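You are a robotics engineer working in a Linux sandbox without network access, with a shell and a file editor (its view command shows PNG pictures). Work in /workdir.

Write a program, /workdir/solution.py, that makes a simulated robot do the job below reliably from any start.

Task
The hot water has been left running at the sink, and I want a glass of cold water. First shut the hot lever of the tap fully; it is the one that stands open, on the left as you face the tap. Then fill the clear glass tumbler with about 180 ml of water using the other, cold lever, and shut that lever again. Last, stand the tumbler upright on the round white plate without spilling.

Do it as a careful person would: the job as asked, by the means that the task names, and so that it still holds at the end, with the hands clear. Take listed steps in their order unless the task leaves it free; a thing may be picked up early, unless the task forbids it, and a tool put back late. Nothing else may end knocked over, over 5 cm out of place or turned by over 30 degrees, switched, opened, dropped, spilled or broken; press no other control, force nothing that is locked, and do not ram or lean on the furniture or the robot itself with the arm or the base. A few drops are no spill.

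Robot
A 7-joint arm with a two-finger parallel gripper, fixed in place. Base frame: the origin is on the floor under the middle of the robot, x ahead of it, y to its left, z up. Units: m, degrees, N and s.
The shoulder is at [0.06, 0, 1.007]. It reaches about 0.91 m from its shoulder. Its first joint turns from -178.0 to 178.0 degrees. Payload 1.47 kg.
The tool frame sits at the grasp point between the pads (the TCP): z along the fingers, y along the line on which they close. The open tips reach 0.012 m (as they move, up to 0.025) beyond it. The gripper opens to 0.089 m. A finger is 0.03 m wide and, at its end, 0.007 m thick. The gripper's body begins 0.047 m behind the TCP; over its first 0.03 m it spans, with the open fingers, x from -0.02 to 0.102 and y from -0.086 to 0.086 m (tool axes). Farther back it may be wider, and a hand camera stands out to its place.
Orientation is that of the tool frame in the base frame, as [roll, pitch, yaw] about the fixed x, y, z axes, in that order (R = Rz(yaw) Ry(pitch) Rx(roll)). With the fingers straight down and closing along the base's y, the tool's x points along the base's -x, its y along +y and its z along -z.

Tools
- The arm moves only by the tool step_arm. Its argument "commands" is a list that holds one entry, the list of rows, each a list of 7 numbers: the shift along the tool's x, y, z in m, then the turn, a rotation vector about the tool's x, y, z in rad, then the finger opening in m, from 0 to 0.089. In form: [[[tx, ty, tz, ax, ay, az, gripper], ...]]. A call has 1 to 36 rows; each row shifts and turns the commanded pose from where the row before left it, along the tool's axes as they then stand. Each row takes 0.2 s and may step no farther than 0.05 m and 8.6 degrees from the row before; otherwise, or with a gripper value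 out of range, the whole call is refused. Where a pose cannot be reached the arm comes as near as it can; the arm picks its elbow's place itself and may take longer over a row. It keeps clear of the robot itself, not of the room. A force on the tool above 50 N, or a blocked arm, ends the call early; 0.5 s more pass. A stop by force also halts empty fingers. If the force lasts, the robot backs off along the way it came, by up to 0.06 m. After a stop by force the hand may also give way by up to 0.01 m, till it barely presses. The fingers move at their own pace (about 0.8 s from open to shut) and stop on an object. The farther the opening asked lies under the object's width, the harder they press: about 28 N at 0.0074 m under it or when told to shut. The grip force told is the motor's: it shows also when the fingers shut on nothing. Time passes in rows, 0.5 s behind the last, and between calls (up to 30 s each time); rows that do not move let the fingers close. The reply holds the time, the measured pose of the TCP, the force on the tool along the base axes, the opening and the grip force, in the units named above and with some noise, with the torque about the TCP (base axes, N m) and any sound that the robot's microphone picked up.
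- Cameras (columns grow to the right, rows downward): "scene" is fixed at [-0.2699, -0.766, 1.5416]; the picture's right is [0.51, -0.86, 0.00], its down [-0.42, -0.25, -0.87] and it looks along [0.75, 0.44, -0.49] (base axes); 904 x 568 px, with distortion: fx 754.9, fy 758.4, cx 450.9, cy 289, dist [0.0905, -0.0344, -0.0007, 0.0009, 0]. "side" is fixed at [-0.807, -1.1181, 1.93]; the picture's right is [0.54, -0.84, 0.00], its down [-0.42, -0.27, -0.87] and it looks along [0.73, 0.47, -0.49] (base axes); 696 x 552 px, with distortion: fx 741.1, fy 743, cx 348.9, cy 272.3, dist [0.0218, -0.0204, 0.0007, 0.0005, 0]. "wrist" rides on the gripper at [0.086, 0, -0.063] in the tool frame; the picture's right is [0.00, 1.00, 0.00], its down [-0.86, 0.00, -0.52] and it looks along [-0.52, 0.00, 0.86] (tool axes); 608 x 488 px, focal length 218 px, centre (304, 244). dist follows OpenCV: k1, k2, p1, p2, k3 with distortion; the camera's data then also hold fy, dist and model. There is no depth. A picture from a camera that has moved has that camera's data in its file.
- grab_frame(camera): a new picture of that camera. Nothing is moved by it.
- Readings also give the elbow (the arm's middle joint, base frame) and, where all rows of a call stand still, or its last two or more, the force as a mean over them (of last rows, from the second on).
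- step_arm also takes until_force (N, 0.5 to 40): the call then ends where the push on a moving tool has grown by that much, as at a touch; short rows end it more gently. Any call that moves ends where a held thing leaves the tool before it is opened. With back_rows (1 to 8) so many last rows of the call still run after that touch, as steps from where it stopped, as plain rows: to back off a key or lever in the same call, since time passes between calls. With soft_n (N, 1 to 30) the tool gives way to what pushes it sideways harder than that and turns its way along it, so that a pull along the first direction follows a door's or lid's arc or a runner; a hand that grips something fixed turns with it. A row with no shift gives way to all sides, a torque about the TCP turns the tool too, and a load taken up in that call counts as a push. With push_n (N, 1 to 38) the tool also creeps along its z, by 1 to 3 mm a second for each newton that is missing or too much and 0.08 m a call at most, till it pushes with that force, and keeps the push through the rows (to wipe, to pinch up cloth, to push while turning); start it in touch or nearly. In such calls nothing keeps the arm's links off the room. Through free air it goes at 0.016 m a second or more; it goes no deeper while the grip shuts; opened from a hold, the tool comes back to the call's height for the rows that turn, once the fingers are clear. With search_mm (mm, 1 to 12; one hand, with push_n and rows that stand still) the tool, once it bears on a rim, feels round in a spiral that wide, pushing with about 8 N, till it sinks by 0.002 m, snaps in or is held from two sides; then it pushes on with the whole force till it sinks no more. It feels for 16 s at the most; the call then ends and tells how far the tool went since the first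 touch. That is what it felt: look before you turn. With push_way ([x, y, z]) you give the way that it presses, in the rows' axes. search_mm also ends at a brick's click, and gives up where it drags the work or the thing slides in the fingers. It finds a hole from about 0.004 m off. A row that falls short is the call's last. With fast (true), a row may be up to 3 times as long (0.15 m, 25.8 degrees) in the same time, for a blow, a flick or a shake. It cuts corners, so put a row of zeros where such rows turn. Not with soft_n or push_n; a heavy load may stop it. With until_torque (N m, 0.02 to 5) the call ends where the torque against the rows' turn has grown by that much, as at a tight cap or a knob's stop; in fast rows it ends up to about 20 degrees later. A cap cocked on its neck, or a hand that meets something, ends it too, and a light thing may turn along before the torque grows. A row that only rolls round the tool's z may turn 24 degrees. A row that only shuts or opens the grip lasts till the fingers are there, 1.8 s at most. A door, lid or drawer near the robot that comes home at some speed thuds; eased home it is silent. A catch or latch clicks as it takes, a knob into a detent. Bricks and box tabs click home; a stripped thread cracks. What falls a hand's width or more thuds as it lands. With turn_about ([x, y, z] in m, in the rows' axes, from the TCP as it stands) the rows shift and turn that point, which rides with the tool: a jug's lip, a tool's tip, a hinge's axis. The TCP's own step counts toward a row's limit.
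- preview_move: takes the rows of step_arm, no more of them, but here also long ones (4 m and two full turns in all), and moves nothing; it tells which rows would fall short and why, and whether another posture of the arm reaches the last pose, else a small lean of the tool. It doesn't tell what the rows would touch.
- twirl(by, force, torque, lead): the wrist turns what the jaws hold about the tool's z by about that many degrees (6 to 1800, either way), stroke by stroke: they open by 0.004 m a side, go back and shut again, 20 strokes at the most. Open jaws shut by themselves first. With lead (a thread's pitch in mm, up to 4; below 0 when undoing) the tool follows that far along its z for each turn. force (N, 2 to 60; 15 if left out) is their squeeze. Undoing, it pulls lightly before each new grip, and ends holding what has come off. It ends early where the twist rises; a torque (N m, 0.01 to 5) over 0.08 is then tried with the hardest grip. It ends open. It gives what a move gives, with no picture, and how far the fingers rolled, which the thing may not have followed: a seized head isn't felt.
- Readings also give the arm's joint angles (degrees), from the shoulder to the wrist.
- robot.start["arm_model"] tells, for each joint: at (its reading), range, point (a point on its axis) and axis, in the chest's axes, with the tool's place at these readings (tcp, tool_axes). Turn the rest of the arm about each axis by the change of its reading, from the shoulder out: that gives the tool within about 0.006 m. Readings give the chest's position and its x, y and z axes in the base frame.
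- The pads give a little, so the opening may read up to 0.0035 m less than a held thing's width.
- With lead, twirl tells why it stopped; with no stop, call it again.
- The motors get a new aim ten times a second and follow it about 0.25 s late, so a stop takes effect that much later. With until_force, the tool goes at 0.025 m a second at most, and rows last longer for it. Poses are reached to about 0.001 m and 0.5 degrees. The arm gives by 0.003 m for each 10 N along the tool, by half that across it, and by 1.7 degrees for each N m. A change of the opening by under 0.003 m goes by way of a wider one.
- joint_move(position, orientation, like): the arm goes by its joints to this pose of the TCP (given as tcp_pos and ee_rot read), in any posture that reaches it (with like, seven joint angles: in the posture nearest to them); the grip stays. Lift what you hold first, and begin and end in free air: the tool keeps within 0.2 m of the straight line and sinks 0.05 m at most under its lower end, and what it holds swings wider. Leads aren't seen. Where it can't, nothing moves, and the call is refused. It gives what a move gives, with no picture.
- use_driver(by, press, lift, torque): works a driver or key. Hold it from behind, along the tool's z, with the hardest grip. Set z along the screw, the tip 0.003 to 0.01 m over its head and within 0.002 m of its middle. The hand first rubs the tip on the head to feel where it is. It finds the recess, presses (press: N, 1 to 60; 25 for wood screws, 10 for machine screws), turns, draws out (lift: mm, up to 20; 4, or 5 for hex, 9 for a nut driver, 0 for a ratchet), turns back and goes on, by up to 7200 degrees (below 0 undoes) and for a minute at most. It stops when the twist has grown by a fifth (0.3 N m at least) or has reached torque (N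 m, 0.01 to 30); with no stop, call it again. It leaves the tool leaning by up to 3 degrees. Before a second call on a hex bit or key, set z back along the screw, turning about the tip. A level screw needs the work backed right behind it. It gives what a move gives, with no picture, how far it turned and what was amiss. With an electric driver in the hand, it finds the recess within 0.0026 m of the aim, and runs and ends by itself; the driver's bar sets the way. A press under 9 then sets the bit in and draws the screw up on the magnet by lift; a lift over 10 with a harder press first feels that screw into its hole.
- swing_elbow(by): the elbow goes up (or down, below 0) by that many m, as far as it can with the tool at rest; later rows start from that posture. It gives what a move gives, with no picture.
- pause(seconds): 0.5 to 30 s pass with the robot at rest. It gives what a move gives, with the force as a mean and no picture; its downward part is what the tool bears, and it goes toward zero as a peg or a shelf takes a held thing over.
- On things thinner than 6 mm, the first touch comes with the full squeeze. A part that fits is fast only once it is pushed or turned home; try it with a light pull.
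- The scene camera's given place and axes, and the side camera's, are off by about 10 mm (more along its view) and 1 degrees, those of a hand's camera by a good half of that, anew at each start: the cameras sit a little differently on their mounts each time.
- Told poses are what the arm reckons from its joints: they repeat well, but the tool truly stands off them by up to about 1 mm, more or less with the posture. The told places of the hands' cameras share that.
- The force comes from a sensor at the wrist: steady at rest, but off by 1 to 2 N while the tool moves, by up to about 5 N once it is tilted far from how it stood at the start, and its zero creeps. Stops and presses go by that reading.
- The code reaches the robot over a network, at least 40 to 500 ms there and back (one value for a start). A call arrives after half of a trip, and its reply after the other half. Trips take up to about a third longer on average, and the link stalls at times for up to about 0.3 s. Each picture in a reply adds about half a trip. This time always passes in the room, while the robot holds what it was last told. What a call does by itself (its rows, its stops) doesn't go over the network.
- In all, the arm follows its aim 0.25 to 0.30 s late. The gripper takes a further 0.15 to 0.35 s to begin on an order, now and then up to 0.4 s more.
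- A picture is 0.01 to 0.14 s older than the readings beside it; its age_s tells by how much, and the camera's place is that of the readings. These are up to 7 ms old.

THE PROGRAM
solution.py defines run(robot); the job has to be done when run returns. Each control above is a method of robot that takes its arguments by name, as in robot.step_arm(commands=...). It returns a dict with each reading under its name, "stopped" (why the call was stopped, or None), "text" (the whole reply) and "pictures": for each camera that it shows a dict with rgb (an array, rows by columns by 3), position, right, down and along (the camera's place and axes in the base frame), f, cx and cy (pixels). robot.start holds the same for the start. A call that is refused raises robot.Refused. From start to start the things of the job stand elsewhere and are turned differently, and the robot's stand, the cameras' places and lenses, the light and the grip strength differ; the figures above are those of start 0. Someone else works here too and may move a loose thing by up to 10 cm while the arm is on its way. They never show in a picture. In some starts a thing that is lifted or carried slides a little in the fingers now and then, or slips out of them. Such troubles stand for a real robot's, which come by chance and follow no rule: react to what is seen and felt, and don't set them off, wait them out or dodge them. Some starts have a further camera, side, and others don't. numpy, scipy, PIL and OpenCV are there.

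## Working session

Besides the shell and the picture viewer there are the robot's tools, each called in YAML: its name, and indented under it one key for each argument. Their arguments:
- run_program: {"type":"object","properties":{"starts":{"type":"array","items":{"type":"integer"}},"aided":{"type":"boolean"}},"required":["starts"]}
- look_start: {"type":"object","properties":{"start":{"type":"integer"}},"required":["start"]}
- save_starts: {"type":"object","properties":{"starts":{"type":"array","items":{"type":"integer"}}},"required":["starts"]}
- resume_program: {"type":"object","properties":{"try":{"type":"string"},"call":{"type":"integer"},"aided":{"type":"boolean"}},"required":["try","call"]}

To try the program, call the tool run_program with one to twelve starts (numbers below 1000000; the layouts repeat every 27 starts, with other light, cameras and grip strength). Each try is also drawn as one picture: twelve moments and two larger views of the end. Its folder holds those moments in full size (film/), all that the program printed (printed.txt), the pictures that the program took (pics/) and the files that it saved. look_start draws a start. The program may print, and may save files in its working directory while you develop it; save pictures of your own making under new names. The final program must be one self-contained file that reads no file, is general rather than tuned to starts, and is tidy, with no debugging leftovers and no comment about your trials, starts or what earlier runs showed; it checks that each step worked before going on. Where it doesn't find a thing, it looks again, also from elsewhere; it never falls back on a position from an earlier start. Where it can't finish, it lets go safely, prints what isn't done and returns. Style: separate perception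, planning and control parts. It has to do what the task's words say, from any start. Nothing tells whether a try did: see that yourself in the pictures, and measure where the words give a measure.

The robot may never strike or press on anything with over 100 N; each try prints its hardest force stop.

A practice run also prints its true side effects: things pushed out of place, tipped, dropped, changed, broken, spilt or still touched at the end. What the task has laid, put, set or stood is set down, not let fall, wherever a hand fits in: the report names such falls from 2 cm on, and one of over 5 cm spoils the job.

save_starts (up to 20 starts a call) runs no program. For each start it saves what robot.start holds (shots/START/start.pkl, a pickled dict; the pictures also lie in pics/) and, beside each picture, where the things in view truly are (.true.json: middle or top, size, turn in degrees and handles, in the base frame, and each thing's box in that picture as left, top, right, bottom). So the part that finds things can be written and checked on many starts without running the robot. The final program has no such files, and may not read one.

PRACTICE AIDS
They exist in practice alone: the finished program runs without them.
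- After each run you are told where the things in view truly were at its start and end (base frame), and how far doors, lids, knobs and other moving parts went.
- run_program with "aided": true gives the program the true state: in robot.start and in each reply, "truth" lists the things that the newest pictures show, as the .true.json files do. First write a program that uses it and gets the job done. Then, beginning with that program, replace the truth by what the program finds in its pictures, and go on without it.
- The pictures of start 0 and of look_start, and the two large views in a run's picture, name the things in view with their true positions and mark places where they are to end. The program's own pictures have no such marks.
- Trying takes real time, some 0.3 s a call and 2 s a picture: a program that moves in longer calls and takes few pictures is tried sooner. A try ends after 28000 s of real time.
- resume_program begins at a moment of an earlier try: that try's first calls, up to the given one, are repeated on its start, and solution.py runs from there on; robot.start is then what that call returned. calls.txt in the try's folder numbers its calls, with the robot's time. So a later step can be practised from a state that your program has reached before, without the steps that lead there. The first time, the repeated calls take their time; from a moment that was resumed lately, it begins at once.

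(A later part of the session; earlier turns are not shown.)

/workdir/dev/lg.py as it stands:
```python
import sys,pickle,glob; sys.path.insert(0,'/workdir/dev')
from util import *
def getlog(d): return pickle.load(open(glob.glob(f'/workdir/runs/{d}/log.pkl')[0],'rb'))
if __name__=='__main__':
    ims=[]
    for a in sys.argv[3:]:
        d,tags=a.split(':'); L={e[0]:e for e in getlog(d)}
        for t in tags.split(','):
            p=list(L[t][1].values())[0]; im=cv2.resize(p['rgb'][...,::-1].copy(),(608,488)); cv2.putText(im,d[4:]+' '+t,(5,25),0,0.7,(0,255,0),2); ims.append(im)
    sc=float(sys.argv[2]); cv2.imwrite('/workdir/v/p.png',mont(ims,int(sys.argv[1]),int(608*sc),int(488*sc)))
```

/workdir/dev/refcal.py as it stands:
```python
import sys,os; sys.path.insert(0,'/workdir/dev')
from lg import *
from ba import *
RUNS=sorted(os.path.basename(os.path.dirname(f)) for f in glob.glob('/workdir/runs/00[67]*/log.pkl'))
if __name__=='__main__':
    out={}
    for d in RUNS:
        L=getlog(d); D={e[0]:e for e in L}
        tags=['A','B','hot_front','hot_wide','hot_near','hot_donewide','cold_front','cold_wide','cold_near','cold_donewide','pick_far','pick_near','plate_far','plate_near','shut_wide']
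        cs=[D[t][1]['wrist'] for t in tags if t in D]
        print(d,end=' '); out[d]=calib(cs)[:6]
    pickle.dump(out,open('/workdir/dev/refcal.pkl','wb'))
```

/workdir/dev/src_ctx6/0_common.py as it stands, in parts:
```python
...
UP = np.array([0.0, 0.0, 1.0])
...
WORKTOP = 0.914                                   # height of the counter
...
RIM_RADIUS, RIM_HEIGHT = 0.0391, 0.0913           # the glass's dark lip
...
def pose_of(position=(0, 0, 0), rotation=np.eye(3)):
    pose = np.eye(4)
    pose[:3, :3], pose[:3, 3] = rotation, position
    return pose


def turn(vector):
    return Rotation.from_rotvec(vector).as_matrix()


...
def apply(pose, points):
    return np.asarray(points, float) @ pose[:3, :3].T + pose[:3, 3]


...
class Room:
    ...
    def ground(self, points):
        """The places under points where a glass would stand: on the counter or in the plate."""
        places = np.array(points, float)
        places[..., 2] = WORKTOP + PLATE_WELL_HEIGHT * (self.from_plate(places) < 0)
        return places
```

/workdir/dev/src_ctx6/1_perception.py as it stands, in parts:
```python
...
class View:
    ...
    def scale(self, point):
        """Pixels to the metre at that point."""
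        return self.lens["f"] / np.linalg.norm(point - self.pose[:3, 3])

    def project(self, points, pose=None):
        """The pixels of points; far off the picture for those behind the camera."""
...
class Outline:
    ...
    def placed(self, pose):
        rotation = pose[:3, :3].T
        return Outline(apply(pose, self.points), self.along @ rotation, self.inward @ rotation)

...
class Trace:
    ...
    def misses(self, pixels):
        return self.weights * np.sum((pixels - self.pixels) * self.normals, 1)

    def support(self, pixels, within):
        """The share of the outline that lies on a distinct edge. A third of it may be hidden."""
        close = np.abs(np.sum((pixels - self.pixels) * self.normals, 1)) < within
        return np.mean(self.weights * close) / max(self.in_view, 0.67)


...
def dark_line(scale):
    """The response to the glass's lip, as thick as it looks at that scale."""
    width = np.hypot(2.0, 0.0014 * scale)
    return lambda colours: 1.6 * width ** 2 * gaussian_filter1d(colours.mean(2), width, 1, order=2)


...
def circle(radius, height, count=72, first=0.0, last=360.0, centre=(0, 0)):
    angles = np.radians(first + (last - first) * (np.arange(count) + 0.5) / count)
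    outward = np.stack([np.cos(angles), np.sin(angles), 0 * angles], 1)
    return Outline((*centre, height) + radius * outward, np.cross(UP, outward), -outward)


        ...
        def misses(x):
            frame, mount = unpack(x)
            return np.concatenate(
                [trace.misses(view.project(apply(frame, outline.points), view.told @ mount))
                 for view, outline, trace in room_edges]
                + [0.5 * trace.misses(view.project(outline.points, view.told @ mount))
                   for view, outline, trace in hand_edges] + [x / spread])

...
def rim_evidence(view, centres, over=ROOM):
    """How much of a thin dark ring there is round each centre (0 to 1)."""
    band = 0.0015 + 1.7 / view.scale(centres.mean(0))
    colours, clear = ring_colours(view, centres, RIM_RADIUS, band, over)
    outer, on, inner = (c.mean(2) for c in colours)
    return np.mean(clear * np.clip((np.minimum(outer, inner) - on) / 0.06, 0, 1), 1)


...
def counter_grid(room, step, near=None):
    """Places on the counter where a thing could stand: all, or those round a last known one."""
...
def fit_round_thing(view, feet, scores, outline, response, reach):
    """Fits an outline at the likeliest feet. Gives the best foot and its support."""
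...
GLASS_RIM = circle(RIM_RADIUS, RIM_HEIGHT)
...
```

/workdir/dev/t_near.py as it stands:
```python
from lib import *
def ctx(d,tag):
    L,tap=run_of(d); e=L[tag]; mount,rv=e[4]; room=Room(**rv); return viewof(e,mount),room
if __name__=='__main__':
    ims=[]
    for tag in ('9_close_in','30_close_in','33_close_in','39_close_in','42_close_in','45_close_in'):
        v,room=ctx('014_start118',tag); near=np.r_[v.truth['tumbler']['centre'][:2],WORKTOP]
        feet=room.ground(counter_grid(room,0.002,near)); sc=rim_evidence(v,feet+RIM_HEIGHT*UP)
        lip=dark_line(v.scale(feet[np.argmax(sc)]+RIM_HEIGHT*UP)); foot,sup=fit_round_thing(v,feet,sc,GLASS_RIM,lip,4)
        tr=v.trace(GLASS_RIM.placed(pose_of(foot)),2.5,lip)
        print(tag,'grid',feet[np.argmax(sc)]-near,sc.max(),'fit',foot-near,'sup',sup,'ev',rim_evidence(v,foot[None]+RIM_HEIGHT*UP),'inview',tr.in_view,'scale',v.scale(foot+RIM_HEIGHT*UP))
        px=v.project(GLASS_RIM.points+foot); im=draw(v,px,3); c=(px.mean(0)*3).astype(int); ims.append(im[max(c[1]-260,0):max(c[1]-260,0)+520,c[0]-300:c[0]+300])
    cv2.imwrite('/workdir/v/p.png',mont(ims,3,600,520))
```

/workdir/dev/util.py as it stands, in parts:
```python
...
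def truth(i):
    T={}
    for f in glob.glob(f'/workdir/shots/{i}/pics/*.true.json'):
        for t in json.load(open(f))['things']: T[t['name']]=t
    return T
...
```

```bash
cd /workdir; grep -E "check_hold|close_in" runs/015_start235/printed.txt | cut -c1-330 | head -60; grep -h "press_home" runs/01[3-5]*/printed.txt | sed 's/array//'
```

```text
8_close_in 176.5 [ -73  -27   10  148   76   82 -121] [('hot ', -0.0, None), ('tumb', [0.481, -0.141, 0.96], 0)]
9_close_in 180.5 [ -69  -18   12  152   82   74 -133] [('hot ', -0.0, None), ('tumb', [0.439, -0.085, 0.96], 0)]
10_close_in 193.2 [ -69  -17    5  139   63   97 -128] [('hot ', -0.0, None), ('tumb', [0.439, -0.085, 0.96], 0)]
11_close_in 197.4 [ -66  -10    7  145   65   88 -137] [('hot ', -0.0, None), ('tumb', [0.439, -0.085, 0.96], 0)]
12_close_in 203.4 [ -60  -13   12  148   74   82 -135] [('hot ', -0.0, None), ('tumb', [0.439, -0.085, 0.96], 0)]
13_check_hold 209.2 [ -60  -14   12  147   74   83 -133] [('hot ', -0.0, None), ('tumb', [0.44, -0.085, 0.972], 0)]
    check_hold (0.0009, 0.0772, 1.5)
14_check_hold 215.7 [ -68  -18    8  150   74   81 -132] [('hot ', -0.0, None), ('tumb', [0.408, -0.151, 0.96], 0)]
    check_hold (0.0135, 0.078, 1.0)
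15_close_in 233.1 [ -74  -18   -2  140   61   97 -128] [('hot ', -0.0, None), ('tumb', [0.408, -0.151, 0.96], 0)]
16_close_in 237.1 [ -71  -11    0  146   63   88 -137] [('hot ', -0.0, None), ('tumb', [0.408, -0.151, 0.96], 0)]
17_close_in 243.1 [ -65  -14    5  149   72   82 -135] [('hot ', -0.0, None), ('tumb', [0.408, -0.151, 0.96], 0)]
18_check_hold 248.6 [ -64  -16    5  148   72   82 -133] [('hot ', -0.0, None), ('tumb', [0.408, -0.151, 0.972], 0)]
    check_hold (0.001, 0.0767, 1.1)
19_check_hold 255.7 [ -73  -17    1  150   74   78 -131] [('hot ', -0.0, None), ('tumb', [0.367, -0.237, 0.974], 3)]
    check_hold (-0.0008, 0.0765, 2.1)
20_check_hold 262.7 [ -76  -16   -4  149   80   69 -130] [('hot ', -0.0, None), ('tumb', [0.329, -0.324, 0.976], 4), ('cold', 24.3, None)]
    check_hold (-0.0032, 0.0765, 0.8)
21_check_hold 269.8 [ -77  -12   -6  145   90   58 -130] [('hot ', -0.0, None), ('tumb', [0.287, -0.412, 0.976], 4), ('cold', 24.3, None)]
    check_hold (-0.0029, 0.0765, 0.4)
22_check_hold 276.9 [ -77   -5   -7  138  103   46 -131] [('hot ', -0.0, None), ('tumb', [0.247, -0.501, 0.979], 4), ('cold', 24.3, None)]
    check_hold (-0.0055, 0.076, 0.8)
23_check_hold 280.7 [ -76   -4   -7  137  106   44 -132] [('hot ', -0.0, None), ('tumb', [0.24, -0.515, 0.979], 4), ('cold', 24.3, None)]
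    check_hold (-0.0064, 0.076, 2.6)
24_check_hold 290.6 [ -76   -4   -8  136  106   44 -132] [('hot ', -0.0, None), ('tumb', [0.24, -0.516, 0.979], 4), ('cold', 24.3, None)]
    check_hold (-0.0062, 0.076, 2.9)
25_check_hold 302.5 [ -75   -4   -8  136  106   44 -132] [('hot ', -0.0, None), ('tumb', [0.24, -0.516, 0.979], 4), ('cold', 24.3, None)]
    check_hold (-0.0056, 0.076, 0.5)
26_check_hold 311.1 [ -74   -4   -9  136  106   44 -132] [('hot ', -0.0, None), ('tumb', [0.24, -0.516, 0.979], 4), ('cold', 24.3, None)]
    check_hold (-0.0059, 0.076, 0.6)
27_check_hold 313.4 [ -74   -4   -9  136  106   44 -132] [('hot ', -0.0, None), ('tumb', [0.24, -0.516, 0.979], 4), ('cold', 24.3, None)]
    check_hold (-0.0059, 0.076, 0.7)
28_check_hold 320.4 [ -71  -11   -8  145   98   50 -130] [('hot ', -0.0, None), ('tumb', [0.293, -0.435, 0.979], 4), ('cold', 24.3, None)]
    check_hold (-0.0054, 0.076, 0.8)
29_check_hold 328.2 [ -67  -17   -6  150   92   55 -129] [('hot ', -0.0, None), ('tumb', [0.345, -0.354, 0.979], 4), ('cold', 24.3, None)]
    check_hold (-0.0064, 0.076, 3.3)
30_check_hold 335.3 [ -64  -20   -1  152   89   60 -128] [('hot ', -0.0, None), ('tumb', [0.397, -0.274, 0.979], 4)]
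    check_hold (-0.006, 0.076, 3.5)
31_check_hold 342.4 [ -57  -19    4  152   89   63 -129] [('hot ', -0.0, None), ('tumb', [0.449, -0.193, 0.98], 4)]
    check_hold (-0.0058, 0.076, 3.2)
32_check_hold 348.3 [ -52  -16    8  149   90   64 -129] [('hot ', -0.0, None), ('tumb', [0.485, -0.139, 0.978], 4)]
    check_hold (-0.0059, 0.076, 3.3)
35_close_in 417.9 [ -52  -10   -9  132   65   89 -125] [('hot ', -0.0, None), ('tumb', [0.485, -0.137, 0.96], 0)]
36_close_in 422.6 [ -50   -3   -8  137   69   82 -134] [('hot ', -0.0, None), ('tumb', [0.485, -0.137, 0.96], 0)]
37_close_in 428.4 [ -44   -4   -2  139   76   75 -133] [('hot ', -0.0, None), ('tumb', [0.485, -0.137, 0.96], 0)]
38_check_hold 433.9 [ -44   -5   -3  138   76   76 -131] [('hot ', -0.0, None), ('tumb', [0.486, -0.137, 0.972], 0)]
    check_hold (0.0014, 0.0785, 1.3)
39_check_hold 441.0 [ -39    7    1  124   83   67 -127] [('hot ', -0.0, None), ('tumb', [0.579, -0.161, 0.972], 0)]
    check_hold (0.0018, 0.0785, 0.9)
40_check_hold 448.4 [ -40   18    8  107   84   58 -120] [('hot ', -0.0, None), ('tumb', [0.671, -0.183, 0.992], 0)]
    check_hold (0.0017, 0.0785, 1.0)
41_check_hold 455.2 [ -35   32    8   88   83   51 -113] [('hot ', -0.0, None), ('tumb', [0.76, -0.204, 0.992], 1)]
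    check_hold (0.0015, 0.0785, 1.3)
42_check_hold 459.9 [ -32   39    8   78   80   49 -108] [('hot ', -0.0, None), ('tumb', [0.796, -0.213, 0.992], 0)]
    check_hold (0.0016, 0.0785, 1.3)
    press_home (([-0.0136,  0.074 ,  1.0201]), 0.0133)
    press_home (([ 0.0021, -0.0714,  1.0306]), 0.0129)
    press_home (([-0.0181,  0.0735,  1.0182]), 0.0133)
    press_home (([-0.0105, -0.0744,  1.0286]), 0.0133)
    press_home (([-0.0153,  0.0729,  1.02  ]), 0.0133)
    press_home (([-0.0013, -0.0733,  1.0307]), 0.0129)
    press_home (([-0.0041,  0.0741,  1.0296]), 0.0127)
    press_home (([ 0.008 , -0.0686,  1.0321]), 0.0148)
    press_home (([-0.0165,  0.0738,  1.019 ]), 0.0131)
    press_home (([ 0.0057, -0.0709,  1.0327]), 0.0123)
    press_home (([-0.0098,  0.0746,  1.0268]), 0.0131)
    press_home (([-0.0032, -0.0745,  1.0305]), 0.0127)
    press_home (([0.0024, 0.0708, 1.0308]), 0.0129)
    press_home (([ 0.0008, -0.0716,  1.0311]), 0.0129)
    press_home (([-0.0157,  0.0744,  1.0198]), 0.0133)
    press_home (([ 0.0048, -0.0712,  1.0321]), 0.0129)
    press_home (([0.0047, 0.0689, 1.0325]), 0.0139)
    press_home (([ 0.0268, -0.0652,  1.0317]), 0.0023)
    press_home (([ 0.0088, -0.0708,  1.0314]), 0.0133)
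    press_home (([-0.0048,  0.0703,  1.0295]), 0.0129)
    press_home (([ 0.0081, -0.0718,  1.0307]), 0.0133)
    press_home (([0.007 , 0.0683, 1.0318]), 0.014)
    press_home (([ 0.0024, -0.072 ,  1.0323]), 0.0129)
    press_home (([-0.0169,  0.0734,  1.0202]), 0.0131)
    press_home (([ 0.0003, -0.0725,  1.0319]), 0.0129)
    press_home (([0.0269, 0.0635, 1.0331]), 0.0021)
    press_home (([0.0007, 0.0719, 1.0325]), 0.0129)
    press_home (([ 0.0044, -0.0713,  1.0311]), 0.0123)
    press_home (([0.025 , 0.0592, 1.0345]), 0.0025)
    press_home (([0.0019, 0.0716, 1.032 ]), 0.0127)
    press_home (([ 0.0059, -0.0714,  1.0328]), 0.0125)
```

```bash
cd /workdir; python3 dev/lg.py 2 1.2 015_start223:12_check_hold,13_close_in,14_search,15_close_in; cat dev/lib.py dev/t_marg.py; grep -E "^1[2-5]_" runs/015_start223/printed.txt | cut -c1-250; grep -hE "read_lever" runs/015_start2{21,35,27}/printed.txt | cut -c1-250
```

```text
import sys; sys.path.insert(0,'/workdir/dev')
from refcal import getlog,RUNS,load,truth,frame_from,mont,pickle,glob
for f in ('0_common','1_perception','2_planning'): exec(open(f'/workdir/src/{f}.py').read())
np.set_printoptions(precision=4,suppress=True,linewidth=200)
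CAL=pickle.load(open('/workdir/dev/refcal.pkl','rb'))
def toolof(r): return pose_of(r['tcp_pos'],Rotation.from_euler('xyz',r['ee_rot'],degrees=True).as_matrix())
def viewof(e,mount=None):
    v=View(e[1]['wrist'],toolof(e[3]),e[3]['gripper_width'])
    if mount is not None: v.remount(mount)
    v.truth={t['name']:t for t in e[2]}; v.tag=e[0]; v.reading=e[3]
    return v
def refmount(d): x=CAL[d]; return pose_of(x[:3],turn(x[3:6]))
def vec(M): return np.r_[M[:3,3]*1000,np.degrees(Rotation.from_matrix(M[:3,:3]).as_rotvec())].round(2)
def run_of(d):
    L=getlog(d); return {e[0]:e for e in L},frame_from({t['name']:t for t in L[0][2]})
def draw(v,pts,scale=2,col=(0,255,0),im=None):
    if im is None: im=cv2.resize(v.lens['rgb'][...,::-1].copy(),None,fx=scale,fy=scale,interpolation=cv2.INTER_CUBIC)
    for p in pts: cv2.circle(im,tuple(np.round((p+.5)*scale-.5).astype(int).tolist()),1,col,-1)
    return im
def plot(series,xr,yr,size=(600,300),title='',dots=False):
    im=np.full((size[1],size[0],3),255,np.uint8); cols=[(0,0,0),(200,0,0),(0,150,0),(0,0,220),(200,0,200),(0,150,200),(150,150,0),(120,120,120)]
    f=lambda x,y: np.stack([(np.asarray(x)-xr[0])/(xr[1]-xr[0])*size[0],size[1]-(np.asarray(y)-yr[0])/(yr[1]-yr[0])*size[1]],-1).astype(np.int32)
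    cv2.polylines(im,[f(xr,[0,0])],False,(200,200,200))
    for i,(x,y) in enumerate(series):
        if dots:
            for p in f(x,y): cv2.circle(im,tuple(p.tolist()),2,cols[i%8],-1)
        else: cv2.polylines(im,[f(x,y)],False,cols[i%8],1,cv2.LINE_AA)
    cv2.putText(im,title,(5,15),0,.5,(0,0,0)); cv2.rectangle(im,(0,0),(size[0]-1,size[1]-1),(0,0,0)); return im
def nominal(tool):
    a=level_ahead(tool); return pose_of(tool[:3,3]+GRASP_SHORT*a-GRASP_HEIGHT*UP)
from lib import *
import os
rng=np.random.default_rng(0); ERR=float(sys.argv[1]); runs=sys.argv[2:] or [os.path.basename(os.path.dirname(p)) for p in sorted(glob.glob('/workdir/runs/01[1-9]*/log.pkl'))]
def glass_scores(v,room,near):
    feet=room.ground(counter_grid(room,0.003 if near is None else 0.002,near))
    if not len(feet): return np.zeros(3),0,0
    sc=rim_evidence(v,feet+RIM_HEIGHT*UP); lip=dark_line(v.scale(feet[np.argmax(sc)]+RIM_HEIGHT*UP)); foot,sup=fit_round_thing(v,feet,sc,GLASS_RIM,lip,4)
    return foot,sup,rim_evidence(v,foot[None]+RIM_HEIGHT*UP)[0]
for d in runs:
    L,tap=run_of(d); pos=[];neg=[];held=[]
    for tag,e in L.items():
        if not any(k in tag for k in ('close_in','see_it','search','check_hold')) or 'sink' in tag: continue
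        mount,rv=e[4]; room=Room(**rv); v=viewof(e,mount@pose_of(ERR*unit(rng.normal(size=3))))
        if 'tumbler' not in v.truth: continue
        t=room.ground(np.array(v.truth['tumbler']['centre'])); dist=np.linalg.norm((t-v.tool[:3,3])[:2])
        if 'check_hold' in tag or dist<.02:
            g=find_held_glass(v); held.append(0 if g is None else fit_held_glass(v,apply(g,RIM_HEIGHT*UP))[1]); continue
        f,s,ev=glass_scores(v,room,t); pos.append((s,ev,np.linalg.norm(f-t)*1e3))
        for _ in range(2):
            a=rng.uniform(0,6.3); f,s,ev=glass_scores(v,room,t+.21*np.array([np.cos(a),np.sin(a),0]))
            if np.linalg.norm(f-t)>.02: neg.append((s,ev))
    pos=np.array(pos); neg=np.array(neg)
    print(d,'true: sup',np.sort(pos[:,0])[:3].round(2),'ev',np.sort(pos[:,1])[:3].round(2),'err',pos[:,2].max().round(1),'| false: sup',neg[:,0].max().round(2),'ev',neg[:,1].max().round(2),'| held',np.sort(held)[:3].round(2),flush=True)
12_check_hold 141.6 [ -1 -30   1 161 -92  55 126] [('hot ', -0.0, None), ('tumb', [0.427, -0.159, 0.963], 2)]
13_close_in 159.7 [  6 -35  17 154 -65  74 116] [('hot ', -0.0, None), ('tumb', [0.429, -0.157, 0.963], 5)]
14_search 167.3 [ 17 -64 -16 127 -46  88  45] [('hot ', -0.0, None), ('tumb', [0.429, -0.157, 0.963], 5)]
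15_close_in 176.7 [  6 -35  18 154 -64  74 116] [('hot ', -0.0, None), ('tumb', [0.429, -0.157, 0.963], 5)]
5_read_lever 67.6 [ 93 -53 -72 125  -8  27 -48] [('hot ', -0.0, None), ('tumb', [0.071, 0.552, 0.96], 0), ('cold', 0.0, None)]
6_read_lever 97.5 [ 52 -22  27 130 -58  40  86] [('hot ', -0.0, None), ('tumb', [0.071, 0.552, 0.96], 0)]
34_read_lever 303.5 [ 28 -21  48 124 -52  43  88] [('hot ', -0.0, None), ('tumb', [0.072, 0.551, 0.96], 0), ('cold', 0.0, None)]
35_read_lever 341.6 [ 30 -19  47 123 -54  45  89] [('hot ', -0.0, None), ('tumb', [0.072, 0.551, 0.96], 0), ('cold', -0.0, None)]
5_read_lever 85.0 [  24  -32 -110   92   32   44  -79] [('hot ', 0.1, None), ('tumb', [0.481, -0.141, 0.96], 0), ('cold', 0.0, None)]
6_read_lever 126.9 [ 19 -63 -85  93 -24  42 -45] [('hot ', -0.0, None), ('tumb', [0.481, -0.141, 0.96], 0), ('cold', 0.0, None)]
7_read_lever 162.6 [-34 -32   4 139 -64  41  83] [('hot ', -0.0, None), ('tumb', [0.481, -0.141, 0.96], 0)]
34_read_lever 402.4 [-96 -56  53 143  22  21  24] [('hot ', -0.0, None), ('tumb', [0.485, -0.137, 0.96], 0)]
5_read_lever 80.5 [118 -63 -83 105 -48  28 -16] [('hot ', 0.0, None), ('tumb', [0.142, 0.552, 0.96], 0), ('cold', 0.0, None)]
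6_read_lever 121.2 [113 -62 -81 108 -44  28 -19] [('hot ', -0.0, None), ('tumb', [0.142, 0.552, 0.96], 0), ('cold', 0.0, None)]
7_read_lever 155.4 [ 88 -18 -14 127 -73  41  88] [('hot ', -0.0, None), ('tumb', [0.142, 0.552, 0.96], 0)]
27_read_lever 331.0 [-10 -19  76 114 -48  41  86] [('hot ', -0.0, None), ('tumb', [0.142, 0.553, 0.96], 0), ('cold', 0.0, None)]
```

View /workdir/v/p.png

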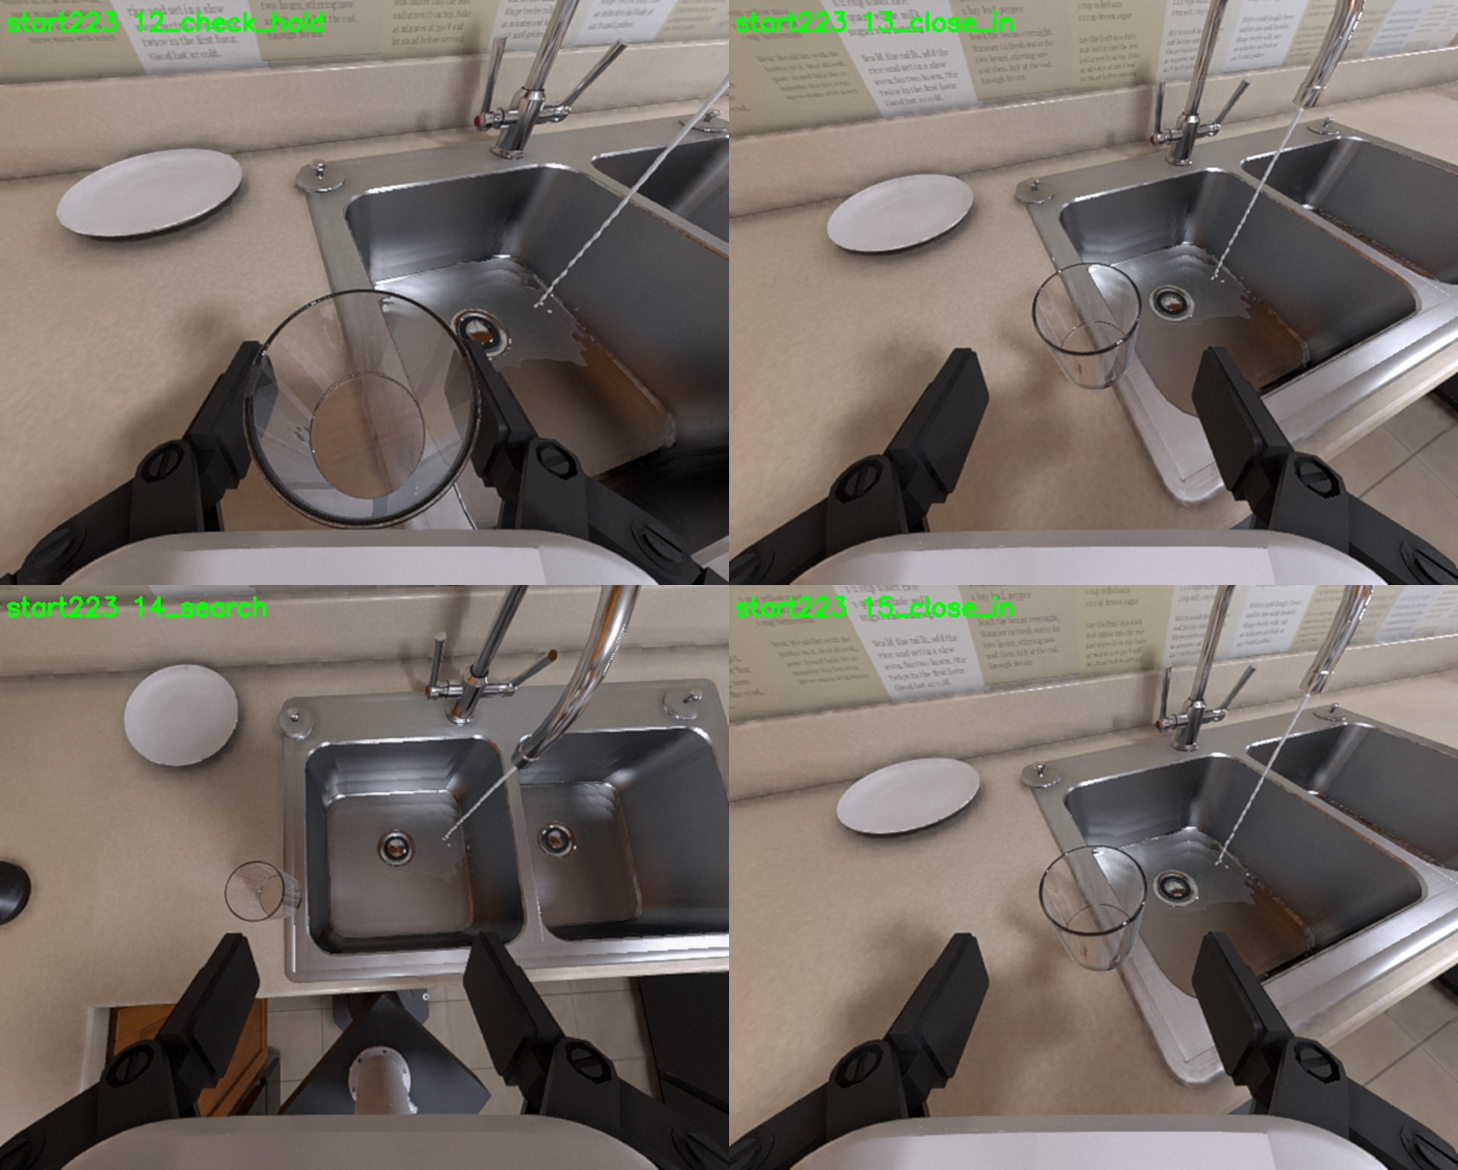

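```bash
cd /workdir/dev; cat > t_tilt.py <<'E'
from t_near import *
def fit2(view, feet, scores, reach, lean):
    found=[]
    for _ in range(4):
        foot = first = feet[np.argmax(scores)]
        scores = np.where(np.linalg.norm(feet - first, axis=1) < 0.02, -1, scores)
        top=foot+RIM_HEIGHT*UP; scale=view.scale(top)
        grain = max(1.0, 0.001 * scale); ring=circle(RIM_RADIUS,0)
        def posed(x): return pose_of(top+x[:3],turn((*x[3:],0)))
        x=np.zeros(5); spread=np.array([1,1,lean*.03,lean,lean])
        for within in (reach,2.5):
            trace=view.trace(ring.placed(posed(x)),within*grain,dark_line(scale))
            x=least_squares(lambda x: np.r_[trace.misses(view.project(apply(posed(x),ring.points))),x/spread],x,loss='cauchy',f_scale=grain,x_scale=np.array([.001,.001,.001,.02,.02])).x
        found.append((trace.support(view.project(apply(posed(x),ring.points)),1.4*grain),foot+x[:3],x,trace.weights.mean()))
    return max(found,key=lambda e:e[0])
if __name__=='__main__':
  for tag in ('13_close_in','14_search','15_close_in','17_close_in','31_close_in','7_close_in','8_close_in'):
    v,room=ctx('015_start223',tag); near=np.r_[v.truth['tumbler']['centre'][:2],WORKTOP]
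    feet=room.ground(counter_grid(room,0.002,near)); sc=rim_evidence(v,feet+RIM_HEIGHT*UP)
    lip=dark_line(v.scale(feet[np.argmax(sc)]+RIM_HEIGHT*UP)); foot,sup=fit_round_thing(v,feet,sc,GLASS_RIM,lip,4)
    print(tag,'grid',feet[np.argmax(sc)]-near,sc.max().round(2),'fit',foot-near,'sup',sup.round(2),'ev',rim_evidence(v,foot[None]+RIM_HEIGHT*UP))
    for lean in (.02,.05,.1):
        s,f,x,w=fit2(v,feet,sc,4,lean); print('     ',lean,s.round(2),f-near,np.degrees(x[3:]),w.round(2))
E
python3 t_tilt.py
```

```text
13_close_in grid [0.0042 0.0014 0.    ] 0.63 fit [0.0035 0.001  0.    ] sup 0.74 ev [0.6667]
      0.02 0.97 [0.004  0.0008 0.0001] [-5.4262  2.1298] 0.99
      0.05 0.97 [0.0039 0.0009 0.0003] [-5.3715  2.336 ] 0.99
      0.1 0.97 [0.0039 0.0009 0.0003] [-5.3809  2.4291] 0.99
14_search grid [0.0028 0.0028 0.    ] 0.81 fit [0.0036 0.0032 0.    ] sup 1.0 ev [0.8889]
      0.02 1.0 [ 0.004   0.0032 -0.0001] [-2.0985  3.3845] 0.83
      0.05 1.0 [ 0.0041  0.0033 -0.0004] [-2.4331  3.2056] 0.83
      0.1 1.0 [ 0.0043  0.0034 -0.001 ] [-2.5024  3.0429] 0.83
15_close_in grid [0.0028 0.0028 0.    ] 0.62 fit [0.0033 0.0011 0.    ] sup 0.75 ev [0.6667]
      0.02 1.0 [0.0037 0.0008 0.0001] [-5.4965  2.2863] 1.0
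      0.05 1.0 [0.0037 0.0009 0.0002] [-5.4654  2.4567] 1.0
      0.1 1.0 [0.0037 0.0009 0.0002] [-5.485   2.5425] 1.0
17_close_in grid [0.0042 0.0014 0.    ] 0.64 fit [0.0034 0.001  0.    ] sup 0.69 ev [0.6685]
      0.02 0.99 [0.0039 0.0008 0.0001] [-5.5195  2.3859] 1.0
      0.05 0.99 [0.0039 0.0009 0.0003] [-5.4585  2.5624] 1.0
      0.1 0.99 [0.0039 0.001  0.0003] [-5.4656  2.6501] 1.0
31_close_in grid [ 0.0028 -0.0028  0.    ] 0.64 fit [0.0033 0.001  0.    ] sup 0.71 ev [0.7214]
      0.02 1.0 [0.0037 0.0008 0.0001] [-5.414   2.3606] 1.0
      0.05 1.0 [0.0037 0.0009 0.0002] [-5.367   2.5215] 1.0
      0.1 1.0 [0.0037 0.001  0.0003] [-5.3813  2.603 ] 1.0
7_close_in grid [ 0. -0.  0.] 1.0 fit [-0.0002  0.0003  0.    ] sup 1.0 ev [1.]
      0.02 1.0 [ 0.0006 -0.0007 -0.0021] [-1.3353 -0.8071] 1.0
      0.05 1.0 [ 0.0007 -0.0009 -0.0024] [-1.5697 -1.0272] 1.0
      0.1 1.0 [ 0.0008 -0.001  -0.0026] [-1.6834 -1.11  ] 1.0
8_close_in grid [ 0. -0.  0.] 0.77 fit [ 0.0003 -0.0003  0.    ] sup 0.97 ev [0.8179]
      0.02 0.97 [ 0.0005 -0.0007 -0.0004] [-1.106  -0.9134] 1.0
      0.05 0.97 [ 0.0006 -0.0007 -0.0005] [-1.1948 -0.9877] 1.0
      0.1 0.97 [ 0.0006 -0.0008 -0.0005] [-1.212  -1.0011] 1.0
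```

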